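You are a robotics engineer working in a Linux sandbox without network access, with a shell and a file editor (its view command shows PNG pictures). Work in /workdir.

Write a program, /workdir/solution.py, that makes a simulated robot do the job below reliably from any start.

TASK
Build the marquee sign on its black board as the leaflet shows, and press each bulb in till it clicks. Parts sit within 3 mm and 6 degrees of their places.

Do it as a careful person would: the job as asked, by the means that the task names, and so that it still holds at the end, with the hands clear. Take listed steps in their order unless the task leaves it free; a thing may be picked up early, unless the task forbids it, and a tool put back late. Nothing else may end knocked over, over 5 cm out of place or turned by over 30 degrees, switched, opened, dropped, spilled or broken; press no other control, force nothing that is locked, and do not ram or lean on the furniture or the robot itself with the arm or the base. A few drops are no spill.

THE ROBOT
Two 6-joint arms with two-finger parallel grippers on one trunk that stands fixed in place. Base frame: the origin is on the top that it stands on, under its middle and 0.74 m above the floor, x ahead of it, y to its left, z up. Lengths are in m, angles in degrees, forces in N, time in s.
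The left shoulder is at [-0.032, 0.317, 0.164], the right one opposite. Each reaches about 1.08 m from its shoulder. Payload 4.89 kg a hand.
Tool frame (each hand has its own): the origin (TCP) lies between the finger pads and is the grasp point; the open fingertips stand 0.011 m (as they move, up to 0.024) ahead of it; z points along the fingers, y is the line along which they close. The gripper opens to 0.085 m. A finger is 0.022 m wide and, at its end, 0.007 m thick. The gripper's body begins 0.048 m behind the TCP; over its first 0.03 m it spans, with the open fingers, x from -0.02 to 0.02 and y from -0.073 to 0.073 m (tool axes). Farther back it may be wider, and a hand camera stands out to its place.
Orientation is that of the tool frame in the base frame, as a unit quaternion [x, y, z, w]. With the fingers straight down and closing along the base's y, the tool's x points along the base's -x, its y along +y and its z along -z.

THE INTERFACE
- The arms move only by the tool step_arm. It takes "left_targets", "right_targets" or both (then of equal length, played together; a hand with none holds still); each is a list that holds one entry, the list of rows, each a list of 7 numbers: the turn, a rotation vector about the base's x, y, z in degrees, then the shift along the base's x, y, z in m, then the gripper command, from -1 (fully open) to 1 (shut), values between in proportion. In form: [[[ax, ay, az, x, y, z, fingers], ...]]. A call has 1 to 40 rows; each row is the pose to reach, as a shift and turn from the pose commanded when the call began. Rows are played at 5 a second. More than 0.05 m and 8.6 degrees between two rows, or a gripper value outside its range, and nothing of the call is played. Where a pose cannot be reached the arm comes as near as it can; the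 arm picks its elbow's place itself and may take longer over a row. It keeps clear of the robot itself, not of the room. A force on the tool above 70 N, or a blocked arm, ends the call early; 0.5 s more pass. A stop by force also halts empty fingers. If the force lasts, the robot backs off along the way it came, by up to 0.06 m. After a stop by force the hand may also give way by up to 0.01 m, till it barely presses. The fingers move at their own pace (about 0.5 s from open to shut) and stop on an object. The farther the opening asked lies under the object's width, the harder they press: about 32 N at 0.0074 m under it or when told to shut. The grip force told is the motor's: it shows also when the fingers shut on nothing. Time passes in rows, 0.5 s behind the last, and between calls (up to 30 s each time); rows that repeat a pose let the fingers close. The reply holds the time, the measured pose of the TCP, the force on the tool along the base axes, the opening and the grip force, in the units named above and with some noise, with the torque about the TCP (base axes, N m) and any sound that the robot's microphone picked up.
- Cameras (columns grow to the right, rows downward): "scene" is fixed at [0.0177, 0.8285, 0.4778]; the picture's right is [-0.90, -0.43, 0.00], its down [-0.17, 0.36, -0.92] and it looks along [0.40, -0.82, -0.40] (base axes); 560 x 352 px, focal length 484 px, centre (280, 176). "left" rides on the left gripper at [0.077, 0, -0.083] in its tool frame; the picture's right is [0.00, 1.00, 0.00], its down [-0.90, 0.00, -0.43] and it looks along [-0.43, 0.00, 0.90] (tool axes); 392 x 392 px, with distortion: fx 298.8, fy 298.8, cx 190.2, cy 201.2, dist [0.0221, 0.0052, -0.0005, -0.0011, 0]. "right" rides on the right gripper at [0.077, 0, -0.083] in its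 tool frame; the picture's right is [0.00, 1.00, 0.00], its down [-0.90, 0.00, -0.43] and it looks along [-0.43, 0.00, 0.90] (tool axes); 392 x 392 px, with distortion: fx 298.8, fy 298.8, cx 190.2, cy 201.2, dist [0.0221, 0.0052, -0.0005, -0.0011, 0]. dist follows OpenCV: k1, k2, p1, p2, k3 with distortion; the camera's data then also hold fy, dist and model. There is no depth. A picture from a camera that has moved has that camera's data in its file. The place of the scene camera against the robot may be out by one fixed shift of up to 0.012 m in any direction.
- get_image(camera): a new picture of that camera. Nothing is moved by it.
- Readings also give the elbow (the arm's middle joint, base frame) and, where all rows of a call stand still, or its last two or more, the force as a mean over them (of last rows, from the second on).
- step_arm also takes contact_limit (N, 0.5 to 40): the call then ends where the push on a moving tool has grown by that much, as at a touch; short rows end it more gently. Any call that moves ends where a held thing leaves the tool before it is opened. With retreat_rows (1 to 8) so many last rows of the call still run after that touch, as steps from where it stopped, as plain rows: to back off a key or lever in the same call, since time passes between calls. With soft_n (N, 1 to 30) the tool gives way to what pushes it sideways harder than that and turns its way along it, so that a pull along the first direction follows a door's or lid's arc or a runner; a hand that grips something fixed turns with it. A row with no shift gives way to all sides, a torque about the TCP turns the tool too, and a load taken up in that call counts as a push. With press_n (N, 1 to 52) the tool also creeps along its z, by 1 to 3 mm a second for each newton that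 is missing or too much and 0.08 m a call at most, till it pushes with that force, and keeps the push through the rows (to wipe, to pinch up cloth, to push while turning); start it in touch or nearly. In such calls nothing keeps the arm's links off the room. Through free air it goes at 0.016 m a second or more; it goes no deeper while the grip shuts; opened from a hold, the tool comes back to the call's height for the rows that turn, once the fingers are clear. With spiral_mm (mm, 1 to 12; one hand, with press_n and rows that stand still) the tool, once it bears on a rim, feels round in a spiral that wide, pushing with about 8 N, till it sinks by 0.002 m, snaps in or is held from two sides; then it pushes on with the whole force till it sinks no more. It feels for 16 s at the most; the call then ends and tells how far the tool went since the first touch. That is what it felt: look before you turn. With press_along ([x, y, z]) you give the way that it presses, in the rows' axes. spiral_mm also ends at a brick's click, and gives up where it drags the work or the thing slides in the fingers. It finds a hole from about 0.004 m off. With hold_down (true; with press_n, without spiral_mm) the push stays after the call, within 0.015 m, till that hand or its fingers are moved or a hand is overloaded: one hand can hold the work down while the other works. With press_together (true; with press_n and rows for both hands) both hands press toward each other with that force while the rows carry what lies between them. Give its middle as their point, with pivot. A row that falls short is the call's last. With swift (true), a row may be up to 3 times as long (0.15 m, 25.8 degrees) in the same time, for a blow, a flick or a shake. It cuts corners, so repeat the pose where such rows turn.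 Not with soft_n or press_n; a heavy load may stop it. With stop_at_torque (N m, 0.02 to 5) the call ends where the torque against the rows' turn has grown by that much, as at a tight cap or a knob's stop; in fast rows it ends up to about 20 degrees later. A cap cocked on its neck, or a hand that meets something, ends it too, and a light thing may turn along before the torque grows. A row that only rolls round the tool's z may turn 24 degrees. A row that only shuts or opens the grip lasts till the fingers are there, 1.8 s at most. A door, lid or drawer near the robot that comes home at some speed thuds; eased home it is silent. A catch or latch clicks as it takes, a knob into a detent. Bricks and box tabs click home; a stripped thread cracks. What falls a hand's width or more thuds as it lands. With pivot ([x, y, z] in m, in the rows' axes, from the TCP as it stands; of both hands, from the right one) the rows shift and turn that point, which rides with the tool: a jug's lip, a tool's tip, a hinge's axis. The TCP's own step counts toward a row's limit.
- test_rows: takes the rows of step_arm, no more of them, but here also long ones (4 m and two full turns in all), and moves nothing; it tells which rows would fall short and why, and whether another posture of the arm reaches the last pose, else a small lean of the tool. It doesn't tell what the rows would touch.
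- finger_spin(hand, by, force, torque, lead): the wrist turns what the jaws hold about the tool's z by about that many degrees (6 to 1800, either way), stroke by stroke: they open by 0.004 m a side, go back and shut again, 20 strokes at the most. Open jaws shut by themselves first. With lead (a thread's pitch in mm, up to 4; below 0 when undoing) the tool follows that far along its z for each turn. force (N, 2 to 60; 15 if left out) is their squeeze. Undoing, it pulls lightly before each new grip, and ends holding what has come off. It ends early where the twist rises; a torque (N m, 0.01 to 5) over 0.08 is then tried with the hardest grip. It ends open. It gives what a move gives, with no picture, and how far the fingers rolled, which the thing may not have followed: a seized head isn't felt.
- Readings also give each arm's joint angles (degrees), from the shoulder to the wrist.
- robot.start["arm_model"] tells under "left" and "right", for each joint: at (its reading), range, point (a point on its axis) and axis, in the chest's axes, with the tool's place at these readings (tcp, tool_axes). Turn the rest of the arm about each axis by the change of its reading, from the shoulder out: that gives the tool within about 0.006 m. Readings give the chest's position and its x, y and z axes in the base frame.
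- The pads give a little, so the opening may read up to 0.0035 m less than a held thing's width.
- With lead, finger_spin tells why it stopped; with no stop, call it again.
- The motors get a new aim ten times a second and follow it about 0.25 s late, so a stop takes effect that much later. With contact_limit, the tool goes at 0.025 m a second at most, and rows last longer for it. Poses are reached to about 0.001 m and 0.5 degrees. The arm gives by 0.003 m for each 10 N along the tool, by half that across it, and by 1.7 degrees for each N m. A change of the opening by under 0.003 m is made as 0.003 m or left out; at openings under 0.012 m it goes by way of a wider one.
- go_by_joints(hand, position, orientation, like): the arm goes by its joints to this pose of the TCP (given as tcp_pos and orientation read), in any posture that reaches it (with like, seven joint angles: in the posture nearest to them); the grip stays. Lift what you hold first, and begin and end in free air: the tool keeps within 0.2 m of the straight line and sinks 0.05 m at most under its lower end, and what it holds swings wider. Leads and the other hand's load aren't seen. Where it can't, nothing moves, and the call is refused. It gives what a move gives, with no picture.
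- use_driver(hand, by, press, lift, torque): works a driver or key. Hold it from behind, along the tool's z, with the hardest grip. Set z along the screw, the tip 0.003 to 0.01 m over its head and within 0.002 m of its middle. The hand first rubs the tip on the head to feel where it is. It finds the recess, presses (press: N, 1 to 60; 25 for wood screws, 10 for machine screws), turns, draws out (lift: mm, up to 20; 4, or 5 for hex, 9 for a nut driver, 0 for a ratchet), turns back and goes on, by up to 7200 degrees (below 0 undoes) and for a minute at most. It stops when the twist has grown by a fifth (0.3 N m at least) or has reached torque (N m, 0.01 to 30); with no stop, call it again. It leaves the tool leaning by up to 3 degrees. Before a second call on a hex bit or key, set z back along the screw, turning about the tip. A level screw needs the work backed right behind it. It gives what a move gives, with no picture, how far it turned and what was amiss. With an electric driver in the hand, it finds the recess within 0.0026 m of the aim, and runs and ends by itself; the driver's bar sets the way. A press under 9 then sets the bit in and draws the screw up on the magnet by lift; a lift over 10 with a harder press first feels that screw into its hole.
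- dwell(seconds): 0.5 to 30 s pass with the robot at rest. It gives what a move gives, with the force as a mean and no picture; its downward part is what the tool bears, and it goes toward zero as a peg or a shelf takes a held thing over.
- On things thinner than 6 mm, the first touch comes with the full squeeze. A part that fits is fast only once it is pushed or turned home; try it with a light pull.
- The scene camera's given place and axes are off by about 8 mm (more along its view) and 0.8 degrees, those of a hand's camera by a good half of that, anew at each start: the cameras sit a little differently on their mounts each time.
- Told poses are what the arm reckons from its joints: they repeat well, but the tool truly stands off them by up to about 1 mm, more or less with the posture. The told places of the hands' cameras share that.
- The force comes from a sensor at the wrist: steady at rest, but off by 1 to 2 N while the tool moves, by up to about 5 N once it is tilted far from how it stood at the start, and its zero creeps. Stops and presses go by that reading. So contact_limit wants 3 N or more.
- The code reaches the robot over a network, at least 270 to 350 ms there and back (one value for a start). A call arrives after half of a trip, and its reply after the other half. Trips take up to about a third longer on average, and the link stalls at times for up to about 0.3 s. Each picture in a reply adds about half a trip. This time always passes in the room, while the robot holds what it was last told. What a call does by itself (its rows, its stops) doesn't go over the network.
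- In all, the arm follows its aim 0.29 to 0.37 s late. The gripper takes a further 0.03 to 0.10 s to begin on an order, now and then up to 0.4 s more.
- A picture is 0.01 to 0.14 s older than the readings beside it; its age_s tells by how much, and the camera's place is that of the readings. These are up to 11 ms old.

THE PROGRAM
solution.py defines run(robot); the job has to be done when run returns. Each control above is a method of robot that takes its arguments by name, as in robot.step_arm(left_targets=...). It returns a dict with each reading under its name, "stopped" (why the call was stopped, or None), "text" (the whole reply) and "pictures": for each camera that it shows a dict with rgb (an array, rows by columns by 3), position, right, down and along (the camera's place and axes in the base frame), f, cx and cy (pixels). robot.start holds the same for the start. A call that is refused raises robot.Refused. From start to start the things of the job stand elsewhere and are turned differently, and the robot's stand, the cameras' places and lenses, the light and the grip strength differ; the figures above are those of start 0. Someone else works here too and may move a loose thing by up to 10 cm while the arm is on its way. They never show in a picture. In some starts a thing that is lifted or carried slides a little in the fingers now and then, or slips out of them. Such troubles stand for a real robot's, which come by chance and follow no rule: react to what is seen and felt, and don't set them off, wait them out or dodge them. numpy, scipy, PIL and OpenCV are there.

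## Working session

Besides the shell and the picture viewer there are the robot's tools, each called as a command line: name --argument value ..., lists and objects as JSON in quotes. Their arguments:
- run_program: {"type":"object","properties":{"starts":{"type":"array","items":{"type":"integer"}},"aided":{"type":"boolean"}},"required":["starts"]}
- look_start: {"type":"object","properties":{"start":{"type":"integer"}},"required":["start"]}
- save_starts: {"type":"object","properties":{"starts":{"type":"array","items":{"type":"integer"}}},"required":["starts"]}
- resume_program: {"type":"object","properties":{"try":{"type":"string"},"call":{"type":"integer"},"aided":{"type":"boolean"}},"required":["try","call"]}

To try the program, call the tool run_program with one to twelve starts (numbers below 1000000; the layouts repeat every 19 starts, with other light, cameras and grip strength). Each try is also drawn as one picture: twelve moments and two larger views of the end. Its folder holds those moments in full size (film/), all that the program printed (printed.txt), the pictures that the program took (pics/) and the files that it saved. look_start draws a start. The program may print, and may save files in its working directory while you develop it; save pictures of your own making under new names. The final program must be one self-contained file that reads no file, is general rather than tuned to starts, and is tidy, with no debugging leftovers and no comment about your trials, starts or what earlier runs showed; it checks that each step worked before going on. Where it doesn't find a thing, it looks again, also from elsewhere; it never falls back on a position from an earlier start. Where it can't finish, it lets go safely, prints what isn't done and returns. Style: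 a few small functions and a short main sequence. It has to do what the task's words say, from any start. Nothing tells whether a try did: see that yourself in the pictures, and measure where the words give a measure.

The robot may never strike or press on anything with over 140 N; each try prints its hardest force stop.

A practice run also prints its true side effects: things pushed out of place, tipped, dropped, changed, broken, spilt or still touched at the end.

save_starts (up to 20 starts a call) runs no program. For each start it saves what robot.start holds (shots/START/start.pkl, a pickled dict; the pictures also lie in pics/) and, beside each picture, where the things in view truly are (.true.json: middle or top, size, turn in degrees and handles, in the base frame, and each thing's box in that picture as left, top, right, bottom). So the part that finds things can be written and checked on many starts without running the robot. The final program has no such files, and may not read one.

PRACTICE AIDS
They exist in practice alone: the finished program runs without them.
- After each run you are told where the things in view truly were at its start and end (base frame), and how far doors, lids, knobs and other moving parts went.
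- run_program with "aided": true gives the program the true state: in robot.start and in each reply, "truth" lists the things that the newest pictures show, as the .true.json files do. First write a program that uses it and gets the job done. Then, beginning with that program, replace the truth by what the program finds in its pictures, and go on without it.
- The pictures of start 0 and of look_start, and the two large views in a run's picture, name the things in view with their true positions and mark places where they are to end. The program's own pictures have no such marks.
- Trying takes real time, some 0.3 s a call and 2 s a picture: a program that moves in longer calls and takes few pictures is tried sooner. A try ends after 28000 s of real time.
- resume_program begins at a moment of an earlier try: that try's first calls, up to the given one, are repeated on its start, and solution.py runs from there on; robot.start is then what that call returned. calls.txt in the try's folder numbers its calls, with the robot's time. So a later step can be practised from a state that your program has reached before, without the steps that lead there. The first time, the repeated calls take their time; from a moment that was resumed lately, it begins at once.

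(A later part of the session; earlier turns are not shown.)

View /workdir/tmp/v.png

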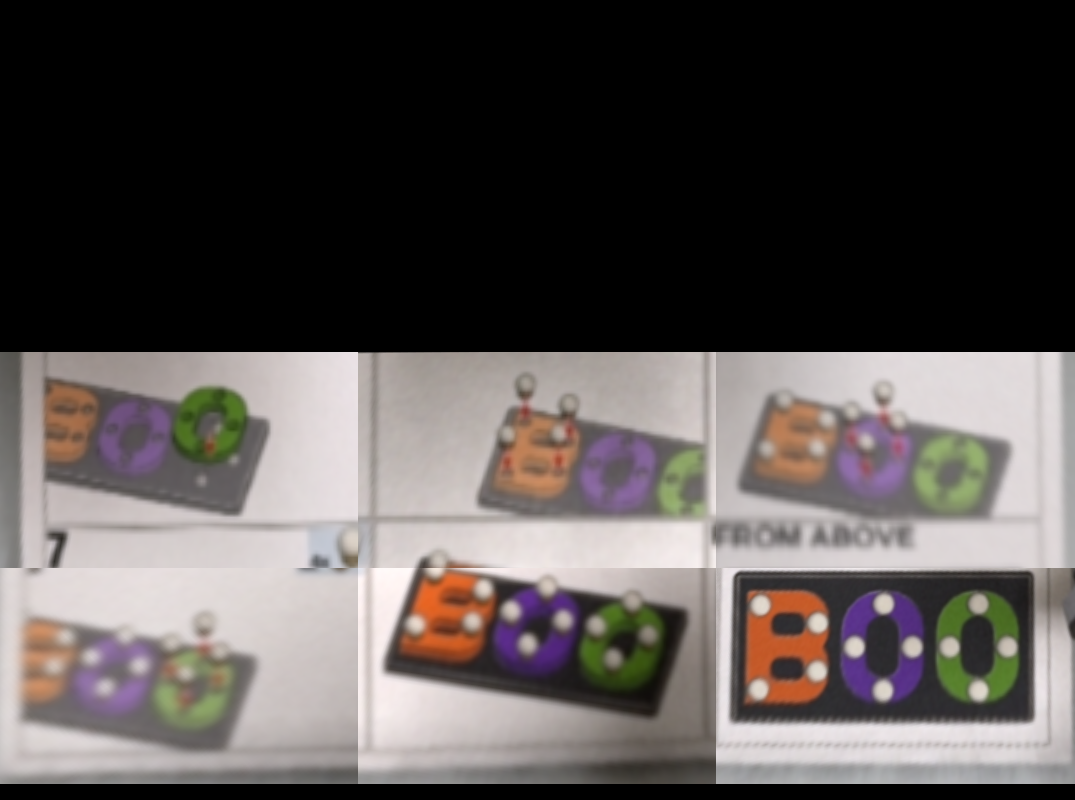

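run_program --starts '[182,183,184,187,188,189,190,192,193,194,195,196]'

```text
start 182: the program ran to its end; ended at 981 s after 352 calls; force stops 0; side effects: none; picture: runs/032_start182/film.png
truly, at the start (base frame, m): marquee board middle [0.35, 0.02, 0.019], turned -90.0 degrees; marquee letter middle [0.426, 0.275, 0.021], turned -91.0 degrees; marquee letter middle [0.221, 0.348, 0.021], turned 8.0 degrees; marquee letter middle [0.402, 0.427, 0.021], turned -139.0 degrees; globe bulb middle [0.236, -0.142, 0.011], turned -66.0 degrees; globe bulb middle [0.264, -0.284, 0.027], turned -90.0 degrees; globe bulb middle [0.264, -0.342, 0.027], turned -90.0 degrees; globe bulb middle [0.322, -0.226, 0.027], turned -90.0 degrees; globe bulb middle [0.322, -0.284, 0.027], turned -90.0 degrees; globe bulb middle [0.322, -0.342, 0.027], turned -90.0 degrees; globe bulb middle [0.275, -0.176, 0.011], turned 84.0 degrees; globe bulb middle [0.513, -0.249, 0.011], turned 157.0 degrees; globe bulb middle [0.302, -0.415, 0.011], turned -139.0 degrees; globe bulb middle [0.46, -0.147, 0.011], turned 76.0 degrees; globe bulb middle [0.236, -0.184, 0.011], turned -89.0 degrees; globe bulb middle [0.438, -0.342, 0.027], turned -90.0 degrees
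truly, at the end (base frame, m): marquee board middle [0.35, 0.02, 0.019], turned -90.0 degrees; marquee letter middle [0.35, 0.13, 0.026], turned -90.0 degrees; marquee letter middle [0.35, 0.02, 0.026], turned -90.0 degrees; marquee letter middle [0.35, -0.09, 0.026], turned -90.0 degrees; globe bulb middle [0.399, -0.09, 0.046], turned 150.0 degrees; globe bulb middle [0.399, 0.02, 0.046], turned -76.0 degrees; globe bulb middle [0.397, 0.164, 0.046], turned -9.0 degrees; globe bulb middle [0.323, 0.097, 0.046], turned -69.0 degrees; globe bulb middle [0.377, 0.097, 0.046], turned -69.0 degrees; globe bulb middle [0.35, 0.054, 0.046], turned -69.0 degrees; globe bulb middle [0.35, -0.123, 0.046], turned 40.0 degrees; globe bulb middle [0.35, -0.056, 0.046], turned 165.0 degrees; globe bulb middle [0.302, 0.02, 0.046], turned -180.0 degrees; globe bulb middle [0.35, -0.013, 0.046], turned 74.0 degrees; globe bulb middle [0.302, -0.09, 0.046], turned 105.0 degrees; globe bulb middle [0.303, 0.164, 0.046], turned 11.0 degrees
[348] The sign is built.
cpu 110 calls 352 pics 88

start 183: the program ran to its end; ended at 956 s after 348 calls; force stops 0; side effects: none; picture: runs/032_start183/film.png
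truly, at the start (base frame, m): marquee board middle [0.276, 0.069, 0.019], turned 11.0 degrees; marquee letter middle [0.412, 0.269, 0.021], turned -94.0 degrees; marquee letter middle [0.162, 0.28, 0.017], turned -163.0 degrees; marquee letter middle [0.476, 0.416, 0.021], turned -154.0 degrees; globe bulb middle [0.264, -0.284, 0.027], turned -90.0 degrees; globe bulb middle [0.264, -0.342, 0.027], turned -90.0 degrees; globe bulb middle [0.296, -0.134, 0.011], turned 37.0 degrees; globe bulb middle [0.29, -0.416, 0.011], turned 152.0 degrees; globe bulb middle [0.38, -0.226, 0.027], turned -90.0 degrees; globe bulb middle [0.446, -0.154, 0.011], turned 176.0 degrees; globe bulb middle [0.429, -0.407, 0.011], turned -135.0 degrees; globe bulb middle [0.438, -0.226, 0.027], turned -90.0 degrees; globe bulb middle [0.438, -0.284, 0.027], turned -90.0 degrees; globe bulb middle [0.438, -0.342, 0.027], turned -90.0 degrees; marquee leaflet middle [0.622, 0.004, 0.133], turned -90.0 degrees; marquee fittings board middle [0.351, -0.284, 0.009], turned -90.0 degrees
truly, at the end (base frame, m): marquee board middle [0.276, 0.069, 0.019], turned 11.0 degrees; marquee letter middle [0.168, 0.048, 0.026], turned 11.0 degrees; marquee letter middle [0.385, 0.089, 0.026], turned 11.0 degrees; globe bulb middle [0.393, 0.042, 0.046], turned 21.0 degrees; globe bulb middle [0.144, -0.004, 0.046], turned -126.0 degrees; globe bulb middle [0.126, 0.089, 0.046], turned -58.0 degrees; globe bulb middle [0.417, 0.095, 0.046], turned 71.0 degrees; globe bulb middle [0.375, 0.137, 0.046], turned -170.0 degrees; globe bulb middle [0.196, 0.081, 0.046], turned -85.0 degrees; globe bulb middle [0.206, 0.028, 0.046], turned -63.0 degrees; marquee parts board middle [0.339, 0.336,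 0.006], turned -94.0 degrees; marquee fittings board middle [0.351, -0.284, 0.009], turned -90.0 degrees
[344] The sign is built.
cpu 82 calls 348 pics 86

start 184: the program ran to its end; ended at 1125 s after 393 calls; force stops 0; side effects: none; picture: runs/032_start184/film.png
truly, at the start (base frame, m): marquee board middle [0.261, -0.013, 0.019], turned 21.0 degrees; marquee letter middle [0.419, 0.235, 0.021], turned -89.0 degrees; marquee letter middle [0.441, 0.423, 0.019], turned -153.0 degrees; globe bulb middle [0.264, -0.276, 0.027], turned -90.0 degrees; globe bulb middle [0.38, -0.276, 0.027], turned 120.0 degrees; globe bulb middle [0.264, -0.392, 0.027], turned -90.0 degrees; globe bulb middle [0.251, -0.209, 0.011], turned -178.0 degrees; globe bulb middle [0.213, -0.294, 0.011], turned 160.0 degrees; globe bulb middle [0.41, -0.44, 0.011], turned 105.0 degrees; globe bulb middle [0.489, -0.355, 0.011], turned -175.0 degrees; globe bulb middle [0.342, -0.196, 0.011], turned 19.0 degrees; globe bulb middle [0.306, -0.45, 0.011], turned -119.0 degrees; globe bulb middle [0.428, -0.214, 0.011], turned 62.0 degrees; globe bulb middle [0.297, -0.191, 0.011], turned 82.0 degrees; globe bulb middle [0.564, -0.379, 0.011], turned 114.0 degrees; marquee leaflet middle [0.6, -0.07, 0.133], turned -93.0 degrees
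truly, at the end (base frame, m): marquee board middle [0.261, -0.013, 0.019], turned 21.0 degrees; marquee letter middle [0.261, -0.013, 0.026], turned -158.0 degrees; marquee letter middle [0.364, 0.028, 0.026], turned 21.0 degrees; globe bulb middle [0.332, 0.015, 0.046], turned 74.0 degrees; globe bulb middle [0.395, 0.039, 0.046], turned -140.0 degrees; globe bulb middle [0.346, 0.072, 0.046], turned -124.0 degrees; globe bulb middle [0.243, 0.032, 0.046], turned 156.0 degrees; globe bulb middle [0.292, -0.001, 0.046], turned 157.0 degrees; globe bulb middle [0.381, -0.018, 0.046], turned 157.0 degrees; globe bulb middle [0.279, -0.058, 0.046], turned -174.0 degrees; marquee fittings board middle [0.351, -0.334, 0.009], turned -90.0 degrees; marquee parts board middle [0.341, 0.296, 0.006], turned -89.0 degrees
[35] Trouble: the orange letter has slipped out of the fingers.
[389] The sign is built.
cpu 134 calls 393 pics 99

start 187: the program ran to its end; ended at 1067 s after 373 calls; force stops 0; side effects: none; picture: runs/032_start187/film.png
truly, at the start (base frame, m): marquee board middle [0.35, -0.03, 0.019], turned -90.0 degrees; marquee letter middle [0.396, 0.254, 0.021], turned 173.0 degrees; marquee letter middle [0.219, 0.286, 0.021], turned -66.0 degrees; marquee letter middle [0.463, 0.421, 0.018], turned 64.0 degrees; globe bulb middle [0.209, -0.291, 0.011], turned 141.0 degrees; globe bulb middle [0.227, -0.226, 0.011], turned -132.0 degrees; globe bulb middle [0.264, -0.392, 0.027], turned -90.0 degrees; globe bulb middle [0.322, -0.276, 0.027], turned -90.0 degrees; globe bulb middle [0.476, -0.216, 0.011], turned -114.0 degrees; globe bulb middle [0.322, -0.392, 0.027], turned -90.0 degrees; globe bulb middle [0.525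, -0.304, 0.011], turned 163.0 degrees; globe bulb middle [0.531, -0.372, 0.011], turned 174.0 degrees; globe bulb middle [0.44, -0.465, 0.011], turned 127.0 degrees; globe bulb middle [0.438, -0.276, 0.027], turned -90.0 degrees; globe bulb middle [0.438, -0.334, 0.027], turned -90.0 degrees; globe bulb middle [0.438, -0.392, 0.027], turned -90.0 degrees
truly, at the end (base frame, m): marquee board middle [0.35, -0.03, 0.019], turned -90.0 degrees; marquee letter middle [0.35, 0.079, 0.026], turned -90.0 degrees; marquee letter middle [0.35, -0.03, 0.026], turned -90.0 degrees; marquee letter middle [0.35, -0.141, 0.026], turned 90.0 degrees; globe bulb middle [0.35, -0.173, 0.046], turned 75.0 degrees; globe bulb middle [0.35, -0.107, 0.046], turned -165.0 degrees; globe bulb middle [0.397, 0.113, 0.046], turned -9.0 degrees; globe bulb middle [0.303, 0.114, 0.046], turned -69.0 degrees; globe bulb middle [0.302, -0.03, 0.046], turned -103.0 degrees; globe bulb middle [0.377, 0.046, 0.046], turned -66.0 degrees; globe bulb middle [0.302, -0.14, 0.046], turned -164.0 degrees; globe bulb middle [0.399, -0.14, 0.046], turned -166.0 degrees; globe bulb middle [0.35, -0.064, 0.046], turned -165.0 degrees; globe bulb middle [0.399, -0.03, 0.046], turned -77.0 degrees; globe bulb middle [0.323, 0.046, 0.046], turned -44.0 degrees; globe bulb middle [0.35, 0.003, 0.046], turned -43.0 degrees
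[369] The sign is built.
cpu 115 calls 373 pics 90

start 188: the program ran to its end; ended at 1020 s after 361 calls; force stops 0; side effects: none; picture: runs/032_start188/film.png
truly, at the start (base frame, m): marquee board middle [0.277, 0.061, 0.019], turned -175.0 degrees; marquee letter middle [0.383, 0.265, 0.018], turned -6.0 degrees; marquee letter middle [0.238, 0.384, 0.021], turned -28.0 degrees; marquee letter middle [0.432, 0.441, 0.021], turned 9.0 degrees; globe bulb middle [0.223, -0.128, 0.011], turned 76.0 degrees; globe bulb middle [0.278, -0.114, 0.011], turned -178.0 degrees; globe bulb middle [0.264, -0.292, 0.027], turned -90.0 degrees; globe bulb middle [0.322, -0.176, 0.027], turned -90.0 degrees; globe bulb middle [0.322, -0.234, 0.027], turned -90.0 degrees; globe bulb middle [0.39, -0.375, 0.011], turned 83.0 degrees; globe bulb middle [0.338, -0.114, 0.011], turned -169.0 degrees; globe bulb middle [0.191, -0.096, 0.011], turned 151.0 degrees; globe bulb middle [0.494, -0.33, 0.011], turned 141.0 degrees; globe bulb middle [0.431, -0.101, 0.011], turned 2.0 degrees; globe bulb middle [0.506, -0.176, 0.011], turned -28.0 degrees; globe bulb middle [0.335, -0.375, 0.011], turned -131.0 degrees
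truly, at the end (base frame, m): marquee board middle [0.277, 0.062, 0.019], turned -175.0 degrees; marquee letter middle [0.387, 0.07, 0.026], turned -175.0 degrees; marquee letter middle [0.277, 0.062, 0.026], turned -175.0 degrees; marquee letter middle [0.167, 0.053, 0.026], turned -175.0 degrees; globe bulb middle [0.164, 0.101, 0.046], turned -175.0 degrees; globe bulb middle [0.281, 0.013, 0.046], turned -176.0 degrees; globe bulb middle [0.424, 0.026, 0.046], turned -56.0 degrees; globe bulb middle [0.416, 0.12, 0.046], turned -51.0 degrees; globe bulb middle [0.355, 0.041, 0.046], turned -60.0 degrees; globe bulb middle [0.273, 0.11, 0.046], turned -160.0 degrees; globe bulb middle [0.201, 0.055, 0.046], turned 139.0 degrees; globe bulb middle [0.351, 0.095, 0.046], turned -155.0 degrees; globe bulb middle [0.244, 0.059, 0.046], turned 125.0 degrees; globe bulb middle [0.31, 0.064, 0.046], turned -24.0 degrees; marquee parts board middle [0.339, 0.404, 0.006], turned -89.0 degrees; marquee fittings board middle [0.351, -0.234, 0.009], turned -90.0 degrees
[326] Trouble: the fingers did not get hold of the bulb.
[357] The sign is built.
cpu 94 calls 361 pics 90

start 189: the program ran to its end; ended at 1115 s after 395 calls; force stops 0; side effects: none; picture: runs/032_start189/film.png
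truly, at the start (base frame, m): marquee board middle [0.318, -0.007, 0.019], turned 87.0 degrees; marquee letter middle [0.364, 0.252, 0.021], turned -94.0 degrees; marquee letter middle [0.21, 0.263, 0.021], turned -94.0 degrees; marquee letter middle [0.311, 0.429, 0.021], turned 27.0 degrees; globe bulb middle [0.225, -0.225, 0.011], turned 67.0 degrees; globe bulb middle [0.162, -0.2, 0.011], turned 118.0 degrees; globe bulb middle [0.383, -0.225, 0.011], turned 165.0 degrees; globe bulb middle [0.272, -0.392, 0.027], turned -90.0 degrees; globe bulb middle [0.458, -0.261, 0.011], turned -94.0 degrees; globe bulb middle [0.296, -0.228, 0.011], turned 131.0 degrees; globe bulb middle [0.387, -0.454, 0.011], turned 133.0 degrees; globe bulb middle [0.479, -0.328, 0.011], turned -54.0 degrees; globe bulb middle [0.388, -0.334, 0.027], turned -90.0 degrees; globe bulb middle [0.388, -0.392, 0.027], turned -90.0 degrees; marquee fittings board middle [0.301, -0.334, 0.009], turned -90.0 degrees; marquee leaflet middle [0.564, -0.016, 0.133], turned -89.0 degrees
truly, at the end (base frame, m): marquee board middle [0.318, -0.007, 0.019], turned 87.0 degrees; marquee letter middle [0.312, -0.116, 0.026], turned 87.0 degrees; marquee letter middle [0.318, -0.007, 0.026], turned -93.0 degrees; marquee letter middle [0.324, 0.103, 0.026], turned 87.0 degrees; globe bulb middle [0.326, 0.136, 0.046], turned -169.0 degrees; globe bulb middle [0.373, 0.1, 0.046], turned -166.0 degrees; globe bulb middle [0.323, 0.07, 0.046], turned -92.0 degrees; globe bulb middle [0.357, -0.153, 0.046], turned -69.0 degrees; globe bulb middle [0.316, -0.04, 0.046], turned -81.0 degrees; globe bulb middle [0.32, 0.027, 0.046], turned 87.0 degrees; globe bulb middle [0.276, 0.106, 0.046],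 turned 32.0 degrees; globe bulb middle [0.367, -0.01, 0.046], turned 146.0 degrees; globe bulb middle [0.341, -0.085, 0.046], turned -35.0 degrees; marquee fittings board middle [0.301, -0.335, 0.009], turned -90.0 degrees; marquee parts board middle [0.291, 0.32, 0.006], turned -94.0 degrees
[391] The sign is built.
cpu 105 calls 395 pics 94

start 190: the program ran to its end; ended at 732 s after 291 calls; force stops 0; side effects: none; picture: runs/032_start190/film.png
truly, at the start (base frame, m): marquee board middle [0.279, -0.029, 0.019], turned -123.0 degrees; marquee letter middle [0.429, 0.253, 0.021], turned -92.0 degrees; marquee letter middle [0.2, 0.309, 0.019], turned -15.0 degrees; marquee letter middle [0.505, 0.388, 0.021], turned 72.0 degrees; globe bulb middle [0.245, -0.274, 0.027], turned -89.0 degrees; globe bulb middle [0.246, -0.332, 0.027], turned -89.0 degrees; globe bulb middle [0.247, -0.39, 0.027], turned -89.0 degrees; globe bulb middle [0.303, -0.273, 0.027], turned -89.0 degrees; globe bulb middle [0.304, -0.331, 0.027], turned -89.0 degrees; globe bulb middle [0.304, -0.389, 0.027], turned -89.0 degrees; globe bulb middle [0.361, -0.273, 0.027], turned -89.0 degrees; globe bulb middle [0.362, -0.331, 0.027], turned -89.0 degrees; globe bulb middle [0.362, -0.389, 0.027], turned -89.0 degrees; globe bulb middle [0.419, -0.272, 0.027], turned -89.0 degrees; globe bulb middle [0.487, -0.249, 0.011], turned -167.0 degrees; globe bulb middle [0.42, -0.388, 0.027], turned -89.0 degrees
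truly, at the end (base frame, m): marquee board middle [0.279, -0.029, 0.019], turned -123.0 degrees; marquee letter middle [0.339, 0.063, 0.026], turned -122.0 degrees; marquee letter middle [0.279, -0.029, 0.026], turned -123.0 degrees; marquee letter middle [0.219, -0.121, 0.026], turned 57.0 degrees; globe bulb middle [0.317, 0.117, 0.046], turned -35.0 degrees; globe bulb middle [0.298, 0.05, 0.046], turned -27.0 degrees; globe bulb middle [0.32, -0.055, 0.046], turned -9.0 degrees; globe bulb middle [0.26, -0.148, 0.046], turned -86.0 degrees; globe bulb middle [0.261, -0.057, 0.046], turned -71.0 degrees; globe bulb middle [0.396, 0.067, 0.046], turned -12.0 degrees; globe bulb middle [0.343, 0.021, 0.046], turned -36.0 degrees; globe bulb middle [0.297, -0.001, 0.046], turned -19.0 degrees; globe bulb middle [0.238, -0.003, 0.046], turned 19.0 degrees; globe bulb middle [0.238, -0.093, 0.046], turned -86.0 degrees; globe bulb middle [0.201, -0.149, 0.046], turned 88.0 degrees; globe bulb middle [0.179, -0.095, 0.046], turned -31.0 degrees
[287] The sign is built.
cpu 58 calls 291 pics 77

start 192: the program ran to its end; ended at 948 s after 354 calls; force stops 0; side effects: none; picture: runs/032_start192/film.png
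truly, at the start (base frame, m): marquee board middle [0.281, 0.115, 0.019], turned -7.0 degrees; marquee letter middle [0.407, 0.354, 0.021], turned 94.0 degrees; marquee letter middle [0.247, 0.451, 0.021], turned 13.0 degrees; marquee letter middle [0.451, 0.514, 0.021], turned -156.0 degrees; globe bulb middle [0.22, -0.106, 0.011], turned -32.0 degrees; globe bulb middle [0.332, -0.045, 0.011], turned 96.0 degrees; globe bulb middle [0.264, -0.242, 0.027], turned -90.0 degrees; globe bulb middle [0.472, -0.073, 0.011], turned -119.0 degrees; globe bulb middle [0.291, -0.079, 0.011], turned -130.0 degrees; globe bulb middle [0.322, -0.242, 0.027], turned -90.0 degrees; globe bulb middle [0.22, -0.062, 0.011], turned 178.0 degrees; globe bulb middle [0.407, -0.05, 0.011], turned -137.0 degrees; globe bulb middle [0.38, -0.242, 0.027], turned -90.0 degrees; globe bulb middle [0.438, -0.126, 0.027], turned -90.0 degrees; globe bulb middle [0.482, -0.167, 0.011], turned 156.0 degrees; globe bulb middle [0.438, -0.242, 0.027], turned -90.0 degrees
truly, at the end (base frame, m): marquee board middle [0.281, 0.115, 0.019], turned -7.0 degrees; marquee letter middle [0.172, 0.127, 0.026], turned -6.0 degrees; marquee letter middle [0.281, 0.114, 0.026], turned -7.0 degrees; marquee letter middle [0.39, 0.102, 0.026], turned 173.0 degrees; globe bulb middle [0.385, 0.054, 0.046], turned -141.0 degrees; globe bulb middle [0.286, 0.163, 0.046], turned 94.0 degrees; globe bulb middle [0.208, 0.15, 0.047], turned -56.0 degrees; globe bulb middle [0.396, 0.15, 0.046], turned -170.0 degrees; globe bulb middle [0.314, 0.111, 0.046], turned 174.0 degrees; globe bulb middle [0.275, 0.066, 0.046], turned -157.0 degrees; globe bulb middle [0.357, 0.106, 0.047], turned -82.0 degrees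; globe bulb middle [0.144, 0.178, 0.046], turned -75.0 degrees; globe bulb middle [0.424, 0.098, 0.046], turned -99.0 degrees; globe bulb middle [0.248, 0.119, 0.046], turned 3.0 degrees; marquee parts board middle [0.347, 0.462, 0.006], turned -89.0 degrees
[350] The sign is built.
cpu 102 calls 354 pics 89

start 193: the program ran to its end; ended at 984 s after 362 calls; force stops 0; side effects: none; picture: runs/032_start193/film.png
truly, at the start (base frame, m): marquee board middle [0.391, -0.015, 0.019], turned -92.0 degrees; marquee letter middle [0.295, 0.276, 0.021], turned 112.0 degrees; marquee letter middle [0.127, 0.246, 0.016], turned -1.0 degrees; marquee letter middle [0.374, 0.412, 0.021], turned -90.0 degrees; globe bulb middle [0.492, -0.292, 0.011], turned -157.0 degrees; globe bulb middle [0.176, -0.31, 0.011], turned 1.0 degrees; globe bulb middle [0.264, -0.392, 0.027], turned -90.0 degrees; globe bulb middle [0.322, -0.276, 0.027], turned -90.0 degrees; globe bulb middle [0.489, -0.229, 0.011], turned -85.0 degrees; globe bulb middle [0.322, -0.392, 0.027], turned -90.0 degrees; globe bulb middle [0.21, -0.211, 0.011], turned 49.0 degrees; globe bulb middle [0.273, -0.221, 0.011], turned 51.0 degrees; globe bulb middle [0.288, -0.461, 0.011], turned 88.0 degrees; globe bulb middle [0.423, -0.22, 0.011], turned 46.0 degrees; globe bulb middle [0.438, -0.334, 0.027], turned -90.0 degrees; globe bulb middle [0.438, -0.392, 0.027], turned -90.0 degrees
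truly, at the end (base frame, m): marquee board middle [0.391, -0.015, 0.019], turned -92.0 degrees; marquee letter middle [0.395, 0.096, 0.026], turned -92.0 degrees; marquee letter middle [0.391, -0.015, 0.026], turned -92.0 degrees; marquee letter middle [0.387, -0.125, 0.026], turned -92.0 degrees; globe bulb middle [0.339, -0.123, 0.046], turned -170.0 degrees; globe bulb middle [0.388, -0.091, 0.046], turned 134.0 degrees; globe bulb middle [0.443, 0.127, 0.046], turned -23.0 degrees; globe bulb middle [0.42, 0.061, 0.046], turned -71.0 degrees; globe bulb middle [0.39, -0.048, 0.046], turned 133.0 degrees; globe bulb middle [0.367, 0.063, 0.046], turned -67.0 degrees; globe bulb middle [0.439, -0.016, 0.046], turned 75.0 degrees; globe bulb middle [0.436, -0.126, 0.046], turned 87.0 degrees; globe bulb middle [0.343, -0.013, 0.046], turned 178.0 degrees; globe bulb middle [0.386, -0.158, 0.046], turned 138.0 degrees; globe bulb middle [0.392, 0.019, 0.046], turned -45.0 degrees; globe bulb middle [0.349, 0.13, 0.046], turned -3.0 degrees
[322] Trouble: the fingers did not get hold of the bulb.
[358] The sign is built.
cpu 94 calls 362 pics 93

start 194: the program ran to its end; ended at 1063 s after 392 calls; force stops 0; side effects: none; picture: runs/032_start194/film.png
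truly, at the start (base frame, m): marquee board middle [0.269, -0.063, 0.019], turned 175.0 degrees; marquee letter middle [0.387, 0.208, 0.021], turned 147.0 degrees; marquee letter middle [0.203, 0.244, 0.021], turned 74.0 degrees; marquee letter middle [0.295, 0.37, 0.021], turned -85.0 degrees; globe bulb middle [0.264, -0.276, 0.027], turned -90.0 degrees; globe bulb middle [0.264, -0.334, 0.027], turned -90.0 degrees; globe bulb middle [0.34, -0.477, 0.011], turned -150.0 degrees; globe bulb middle [0.419, -0.221, 0.011], turned 58.0 degrees; globe bulb middle [0.322, -0.392, 0.027], turned -90.0 degrees; globe bulb middle [0.38, -0.276, 0.027], turned -90.0 degrees; globe bulb middle [0.38, -0.334, 0.027], turned -90.0 degrees; globe bulb middle [0.38, -0.392, 0.027], turned -90.0 degrees; globe bulb middle [0.302, -0.214, 0.011], turned 58.0 degrees; globe bulb middle [0.481, -0.382, 0.011], turned 163.0 degrees; globe bulb middle [0.435, -0.438, 0.011], turned -68.0 degrees; marquee leaflet middle [0.594, -0.062, 0.133], turned -88.0 degrees
truly, at the end (base frame, m): marquee board middle [0.269, -0.063, 0.019], turned 175.0 degrees; marquee letter middle [0.379, -0.072, 0.026], turned 175.0 degrees; marquee letter middle [0.269, -0.063, 0.026], turned 175.0 degrees; marquee letter middle [0.159, -0.054, 0.026], turned 175.0 degrees; globe bulb middle [0.348, -0.042, 0.046], turned -66.0 degrees; globe bulb middle [0.408, -0.121, 0.046], turned -58.0 degrees; globe bulb middle [0.273, -0.014, 0.046], turned 160.0 degrees; globe bulb middle [0.236, -0.06, 0.046], turned 52.0 degrees; globe bulb middle [0.164, -0.005, 0.046], turned -173.0 degrees; globe bulb middle [0.343, -0.096, 0.046], turned -27.0 degrees; globe bulb middle [0.303, -0.066, 0.046],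 turned -39.0 degrees; globe bulb middle [0.265, -0.111, 0.046], turned -83.0 degrees; globe bulb middle [0.416, -0.028, 0.046], turned -22.0 degrees; globe bulb middle [0.193, -0.056, 0.046], turned 114.0 degrees; globe bulb middle [0.126, -0.051, 0.046], turned -140.0 degrees; globe bulb middle [0.155, -0.102, 0.046], turned 8.0 degrees
[265] Trouble: there is no room for the fingers round the bulb.
[387] The sign is built.
cpu 115 calls 392 pics 97

start 195: the program ran to its end; ended at 1051 s after 373 calls; force stops 0; side effects: none; picture: runs/032_start195/film.png
truly, at the start (base frame, m): marquee board middle [0.269, 0.092, 0.019], turned 164.0 degrees; marquee letter middle [0.396, 0.324, 0.021], turned -89.0 degrees; marquee letter middle [0.242, 0.322, 0.021], turned -89.0 degrees; marquee letter middle [0.442, 0.511, 0.018], turned -119.0 degrees; globe bulb middle [0.264, -0.176, 0.027], turned -90.0 degrees; globe bulb middle [0.259, -0.119, 0.011], turned -174.0 degrees; globe bulb middle [0.322, -0.234, 0.027], turned -90.0 degrees; globe bulb middle [0.322, -0.292, 0.027], turned -90.0 degrees; globe bulb middle [0.488, -0.182, 0.011], turned -11.0 degrees; globe bulb middle [0.483, -0.272, 0.011], turned 170.0 degrees; globe bulb middle [0.38, -0.292, 0.027], turned -90.0 degrees; globe bulb middle [0.464, -0.08, 0.011], turned 1.0 degrees; globe bulb middle [0.368, -0.124, 0.011], turned 87.0 degrees; globe bulb middle [0.496, -0.305, 0.011], turned -21.0 degrees; marquee leaflet middle [0.614, 0.068, 0.133], turned -88.0 degrees; marquee fittings board middle [0.351, -0.234, 0.009], turned -90.0 degrees
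truly, at the end (base frame, m): marquee board middle [0.269, 0.092, 0.019], turned 164.0 degrees; marquee letter middle [0.375, 0.062, 0.026], turned 164.0 degrees; marquee letter middle [0.269, 0.092, 0.026], turned 164.0 degrees; globe bulb middle [0.394, 0.007, 0.046], turned -61.0 degrees; globe bulb middle [0.283, 0.139, 0.046], turned -152.0 degrees; globe bulb middle [0.42, 0.097, 0.046], turned -36.0 degrees; globe bulb middle [0.256, 0.046, 0.046], turned -167.0 degrees; globe bulb middle [0.335, 0.045, 0.046], turned -50.0 degrees; globe bulb middle [0.302, 0.083, 0.046], turned -33.0 degrees; globe bulb middle [0.35, 0.097, 0.046], turned -35.0 degrees; marquee parts board middle [0.317, 0.386, 0.006], turned -89.0 degrees; marquee fittings board middle [0.351, -0.234, 0.009], turned -90.0 degrees
[56] Trouble: the purple letter is no longer where it was.
[368] The sign is built.
cpu 102 calls 373 pics 94

start 196: the program ran to its end; ended at 1120 s after 413 calls; force stops 0; side effects: none; picture: runs/032_start196/film.png
truly, at the start (base frame, m): marquee board middle [0.3, 0.044, 0.019], turned 167.0 degrees; marquee letter middle [0.399, 0.342, 0.021], turned 94.0 degrees; marquee letter middle [0.221, 0.434, 0.021], turned -160.0 degrees; marquee letter middle [0.422, 0.5, 0.021], turned -84.0 degrees; globe bulb middle [0.228, -0.115, 0.011], turned 92.0 degrees; globe bulb middle [0.288, -0.117, 0.011], turned 45.0 degrees; globe bulb middle [0.264, -0.292, 0.027], turned -90.0 degrees; globe bulb middle [0.322, -0.176, 0.027], turned -90.0 degrees; globe bulb middle [0.322, -0.234, 0.027], turned -90.0 degrees; globe bulb middle [0.481, -0.286, 0.011], turned 165.0 degrees; globe bulb middle [0.438, -0.118, 0.011],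 turned -99.0 degrees; globe bulb middle [0.349, -0.364, 0.011], turned 142.0 degrees; globe bulb middle [0.534, -0.2, 0.011], turned -53.0 degrees; globe bulb middle [0.347, -0.122, 0.011], turned 58.0 degrees; globe bulb middle [0.483, -0.328, 0.011], turned 13.0 degrees; marquee leaflet middle [0.606, 0.096, 0.133], turned -91.0 degrees
truly, at the end (base frame, m): marquee board middle [0.301, 0.044, 0.019], turned 167.0 degrees; marquee letter middle [0.408, 0.02, 0.026], turned 167.0 degrees; marquee letter middle [0.3, 0.044, 0.026], turned -13.0 degrees; globe bulb middle [0.451, 0.058, 0.046], turned -44.0 degrees; globe bulb middle [0.369, 0.001, 0.046], turned -68.0 degrees; globe bulb middle [0.43, -0.033, 0.046], turned -63.0 degrees; globe bulb middle [0.381, 0.053, 0.046], turned 137.0 degrees; globe bulb middle [0.161, 0.076, 0.046], turned -87.0 degrees; globe bulb middle [0.29, -0.003, 0.046], turned 152.0 degrees; globe bulb middle [0.333, 0.037, 0.046], turned -163.0 degrees; globe bulb middle [0.311, 0.092, 0.046], turned 17.0 degrees; globe bulb middle [0.204, 0.116, 0.046], turned -178.0 degrees; globe bulb middle [0.268, 0.052, 0.046], turned 133.0 degrees; marquee parts board middle [0.305, 0.406, 0.006], turned -78.0 degrees; marquee fittings board middle [0.35, -0.235, 0.009], turned -90.0 degrees
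[372] Trouble: there is no room for the fingers round the bulb.
[409] The sign is built.
cpu 112 calls 413 pics 102
```

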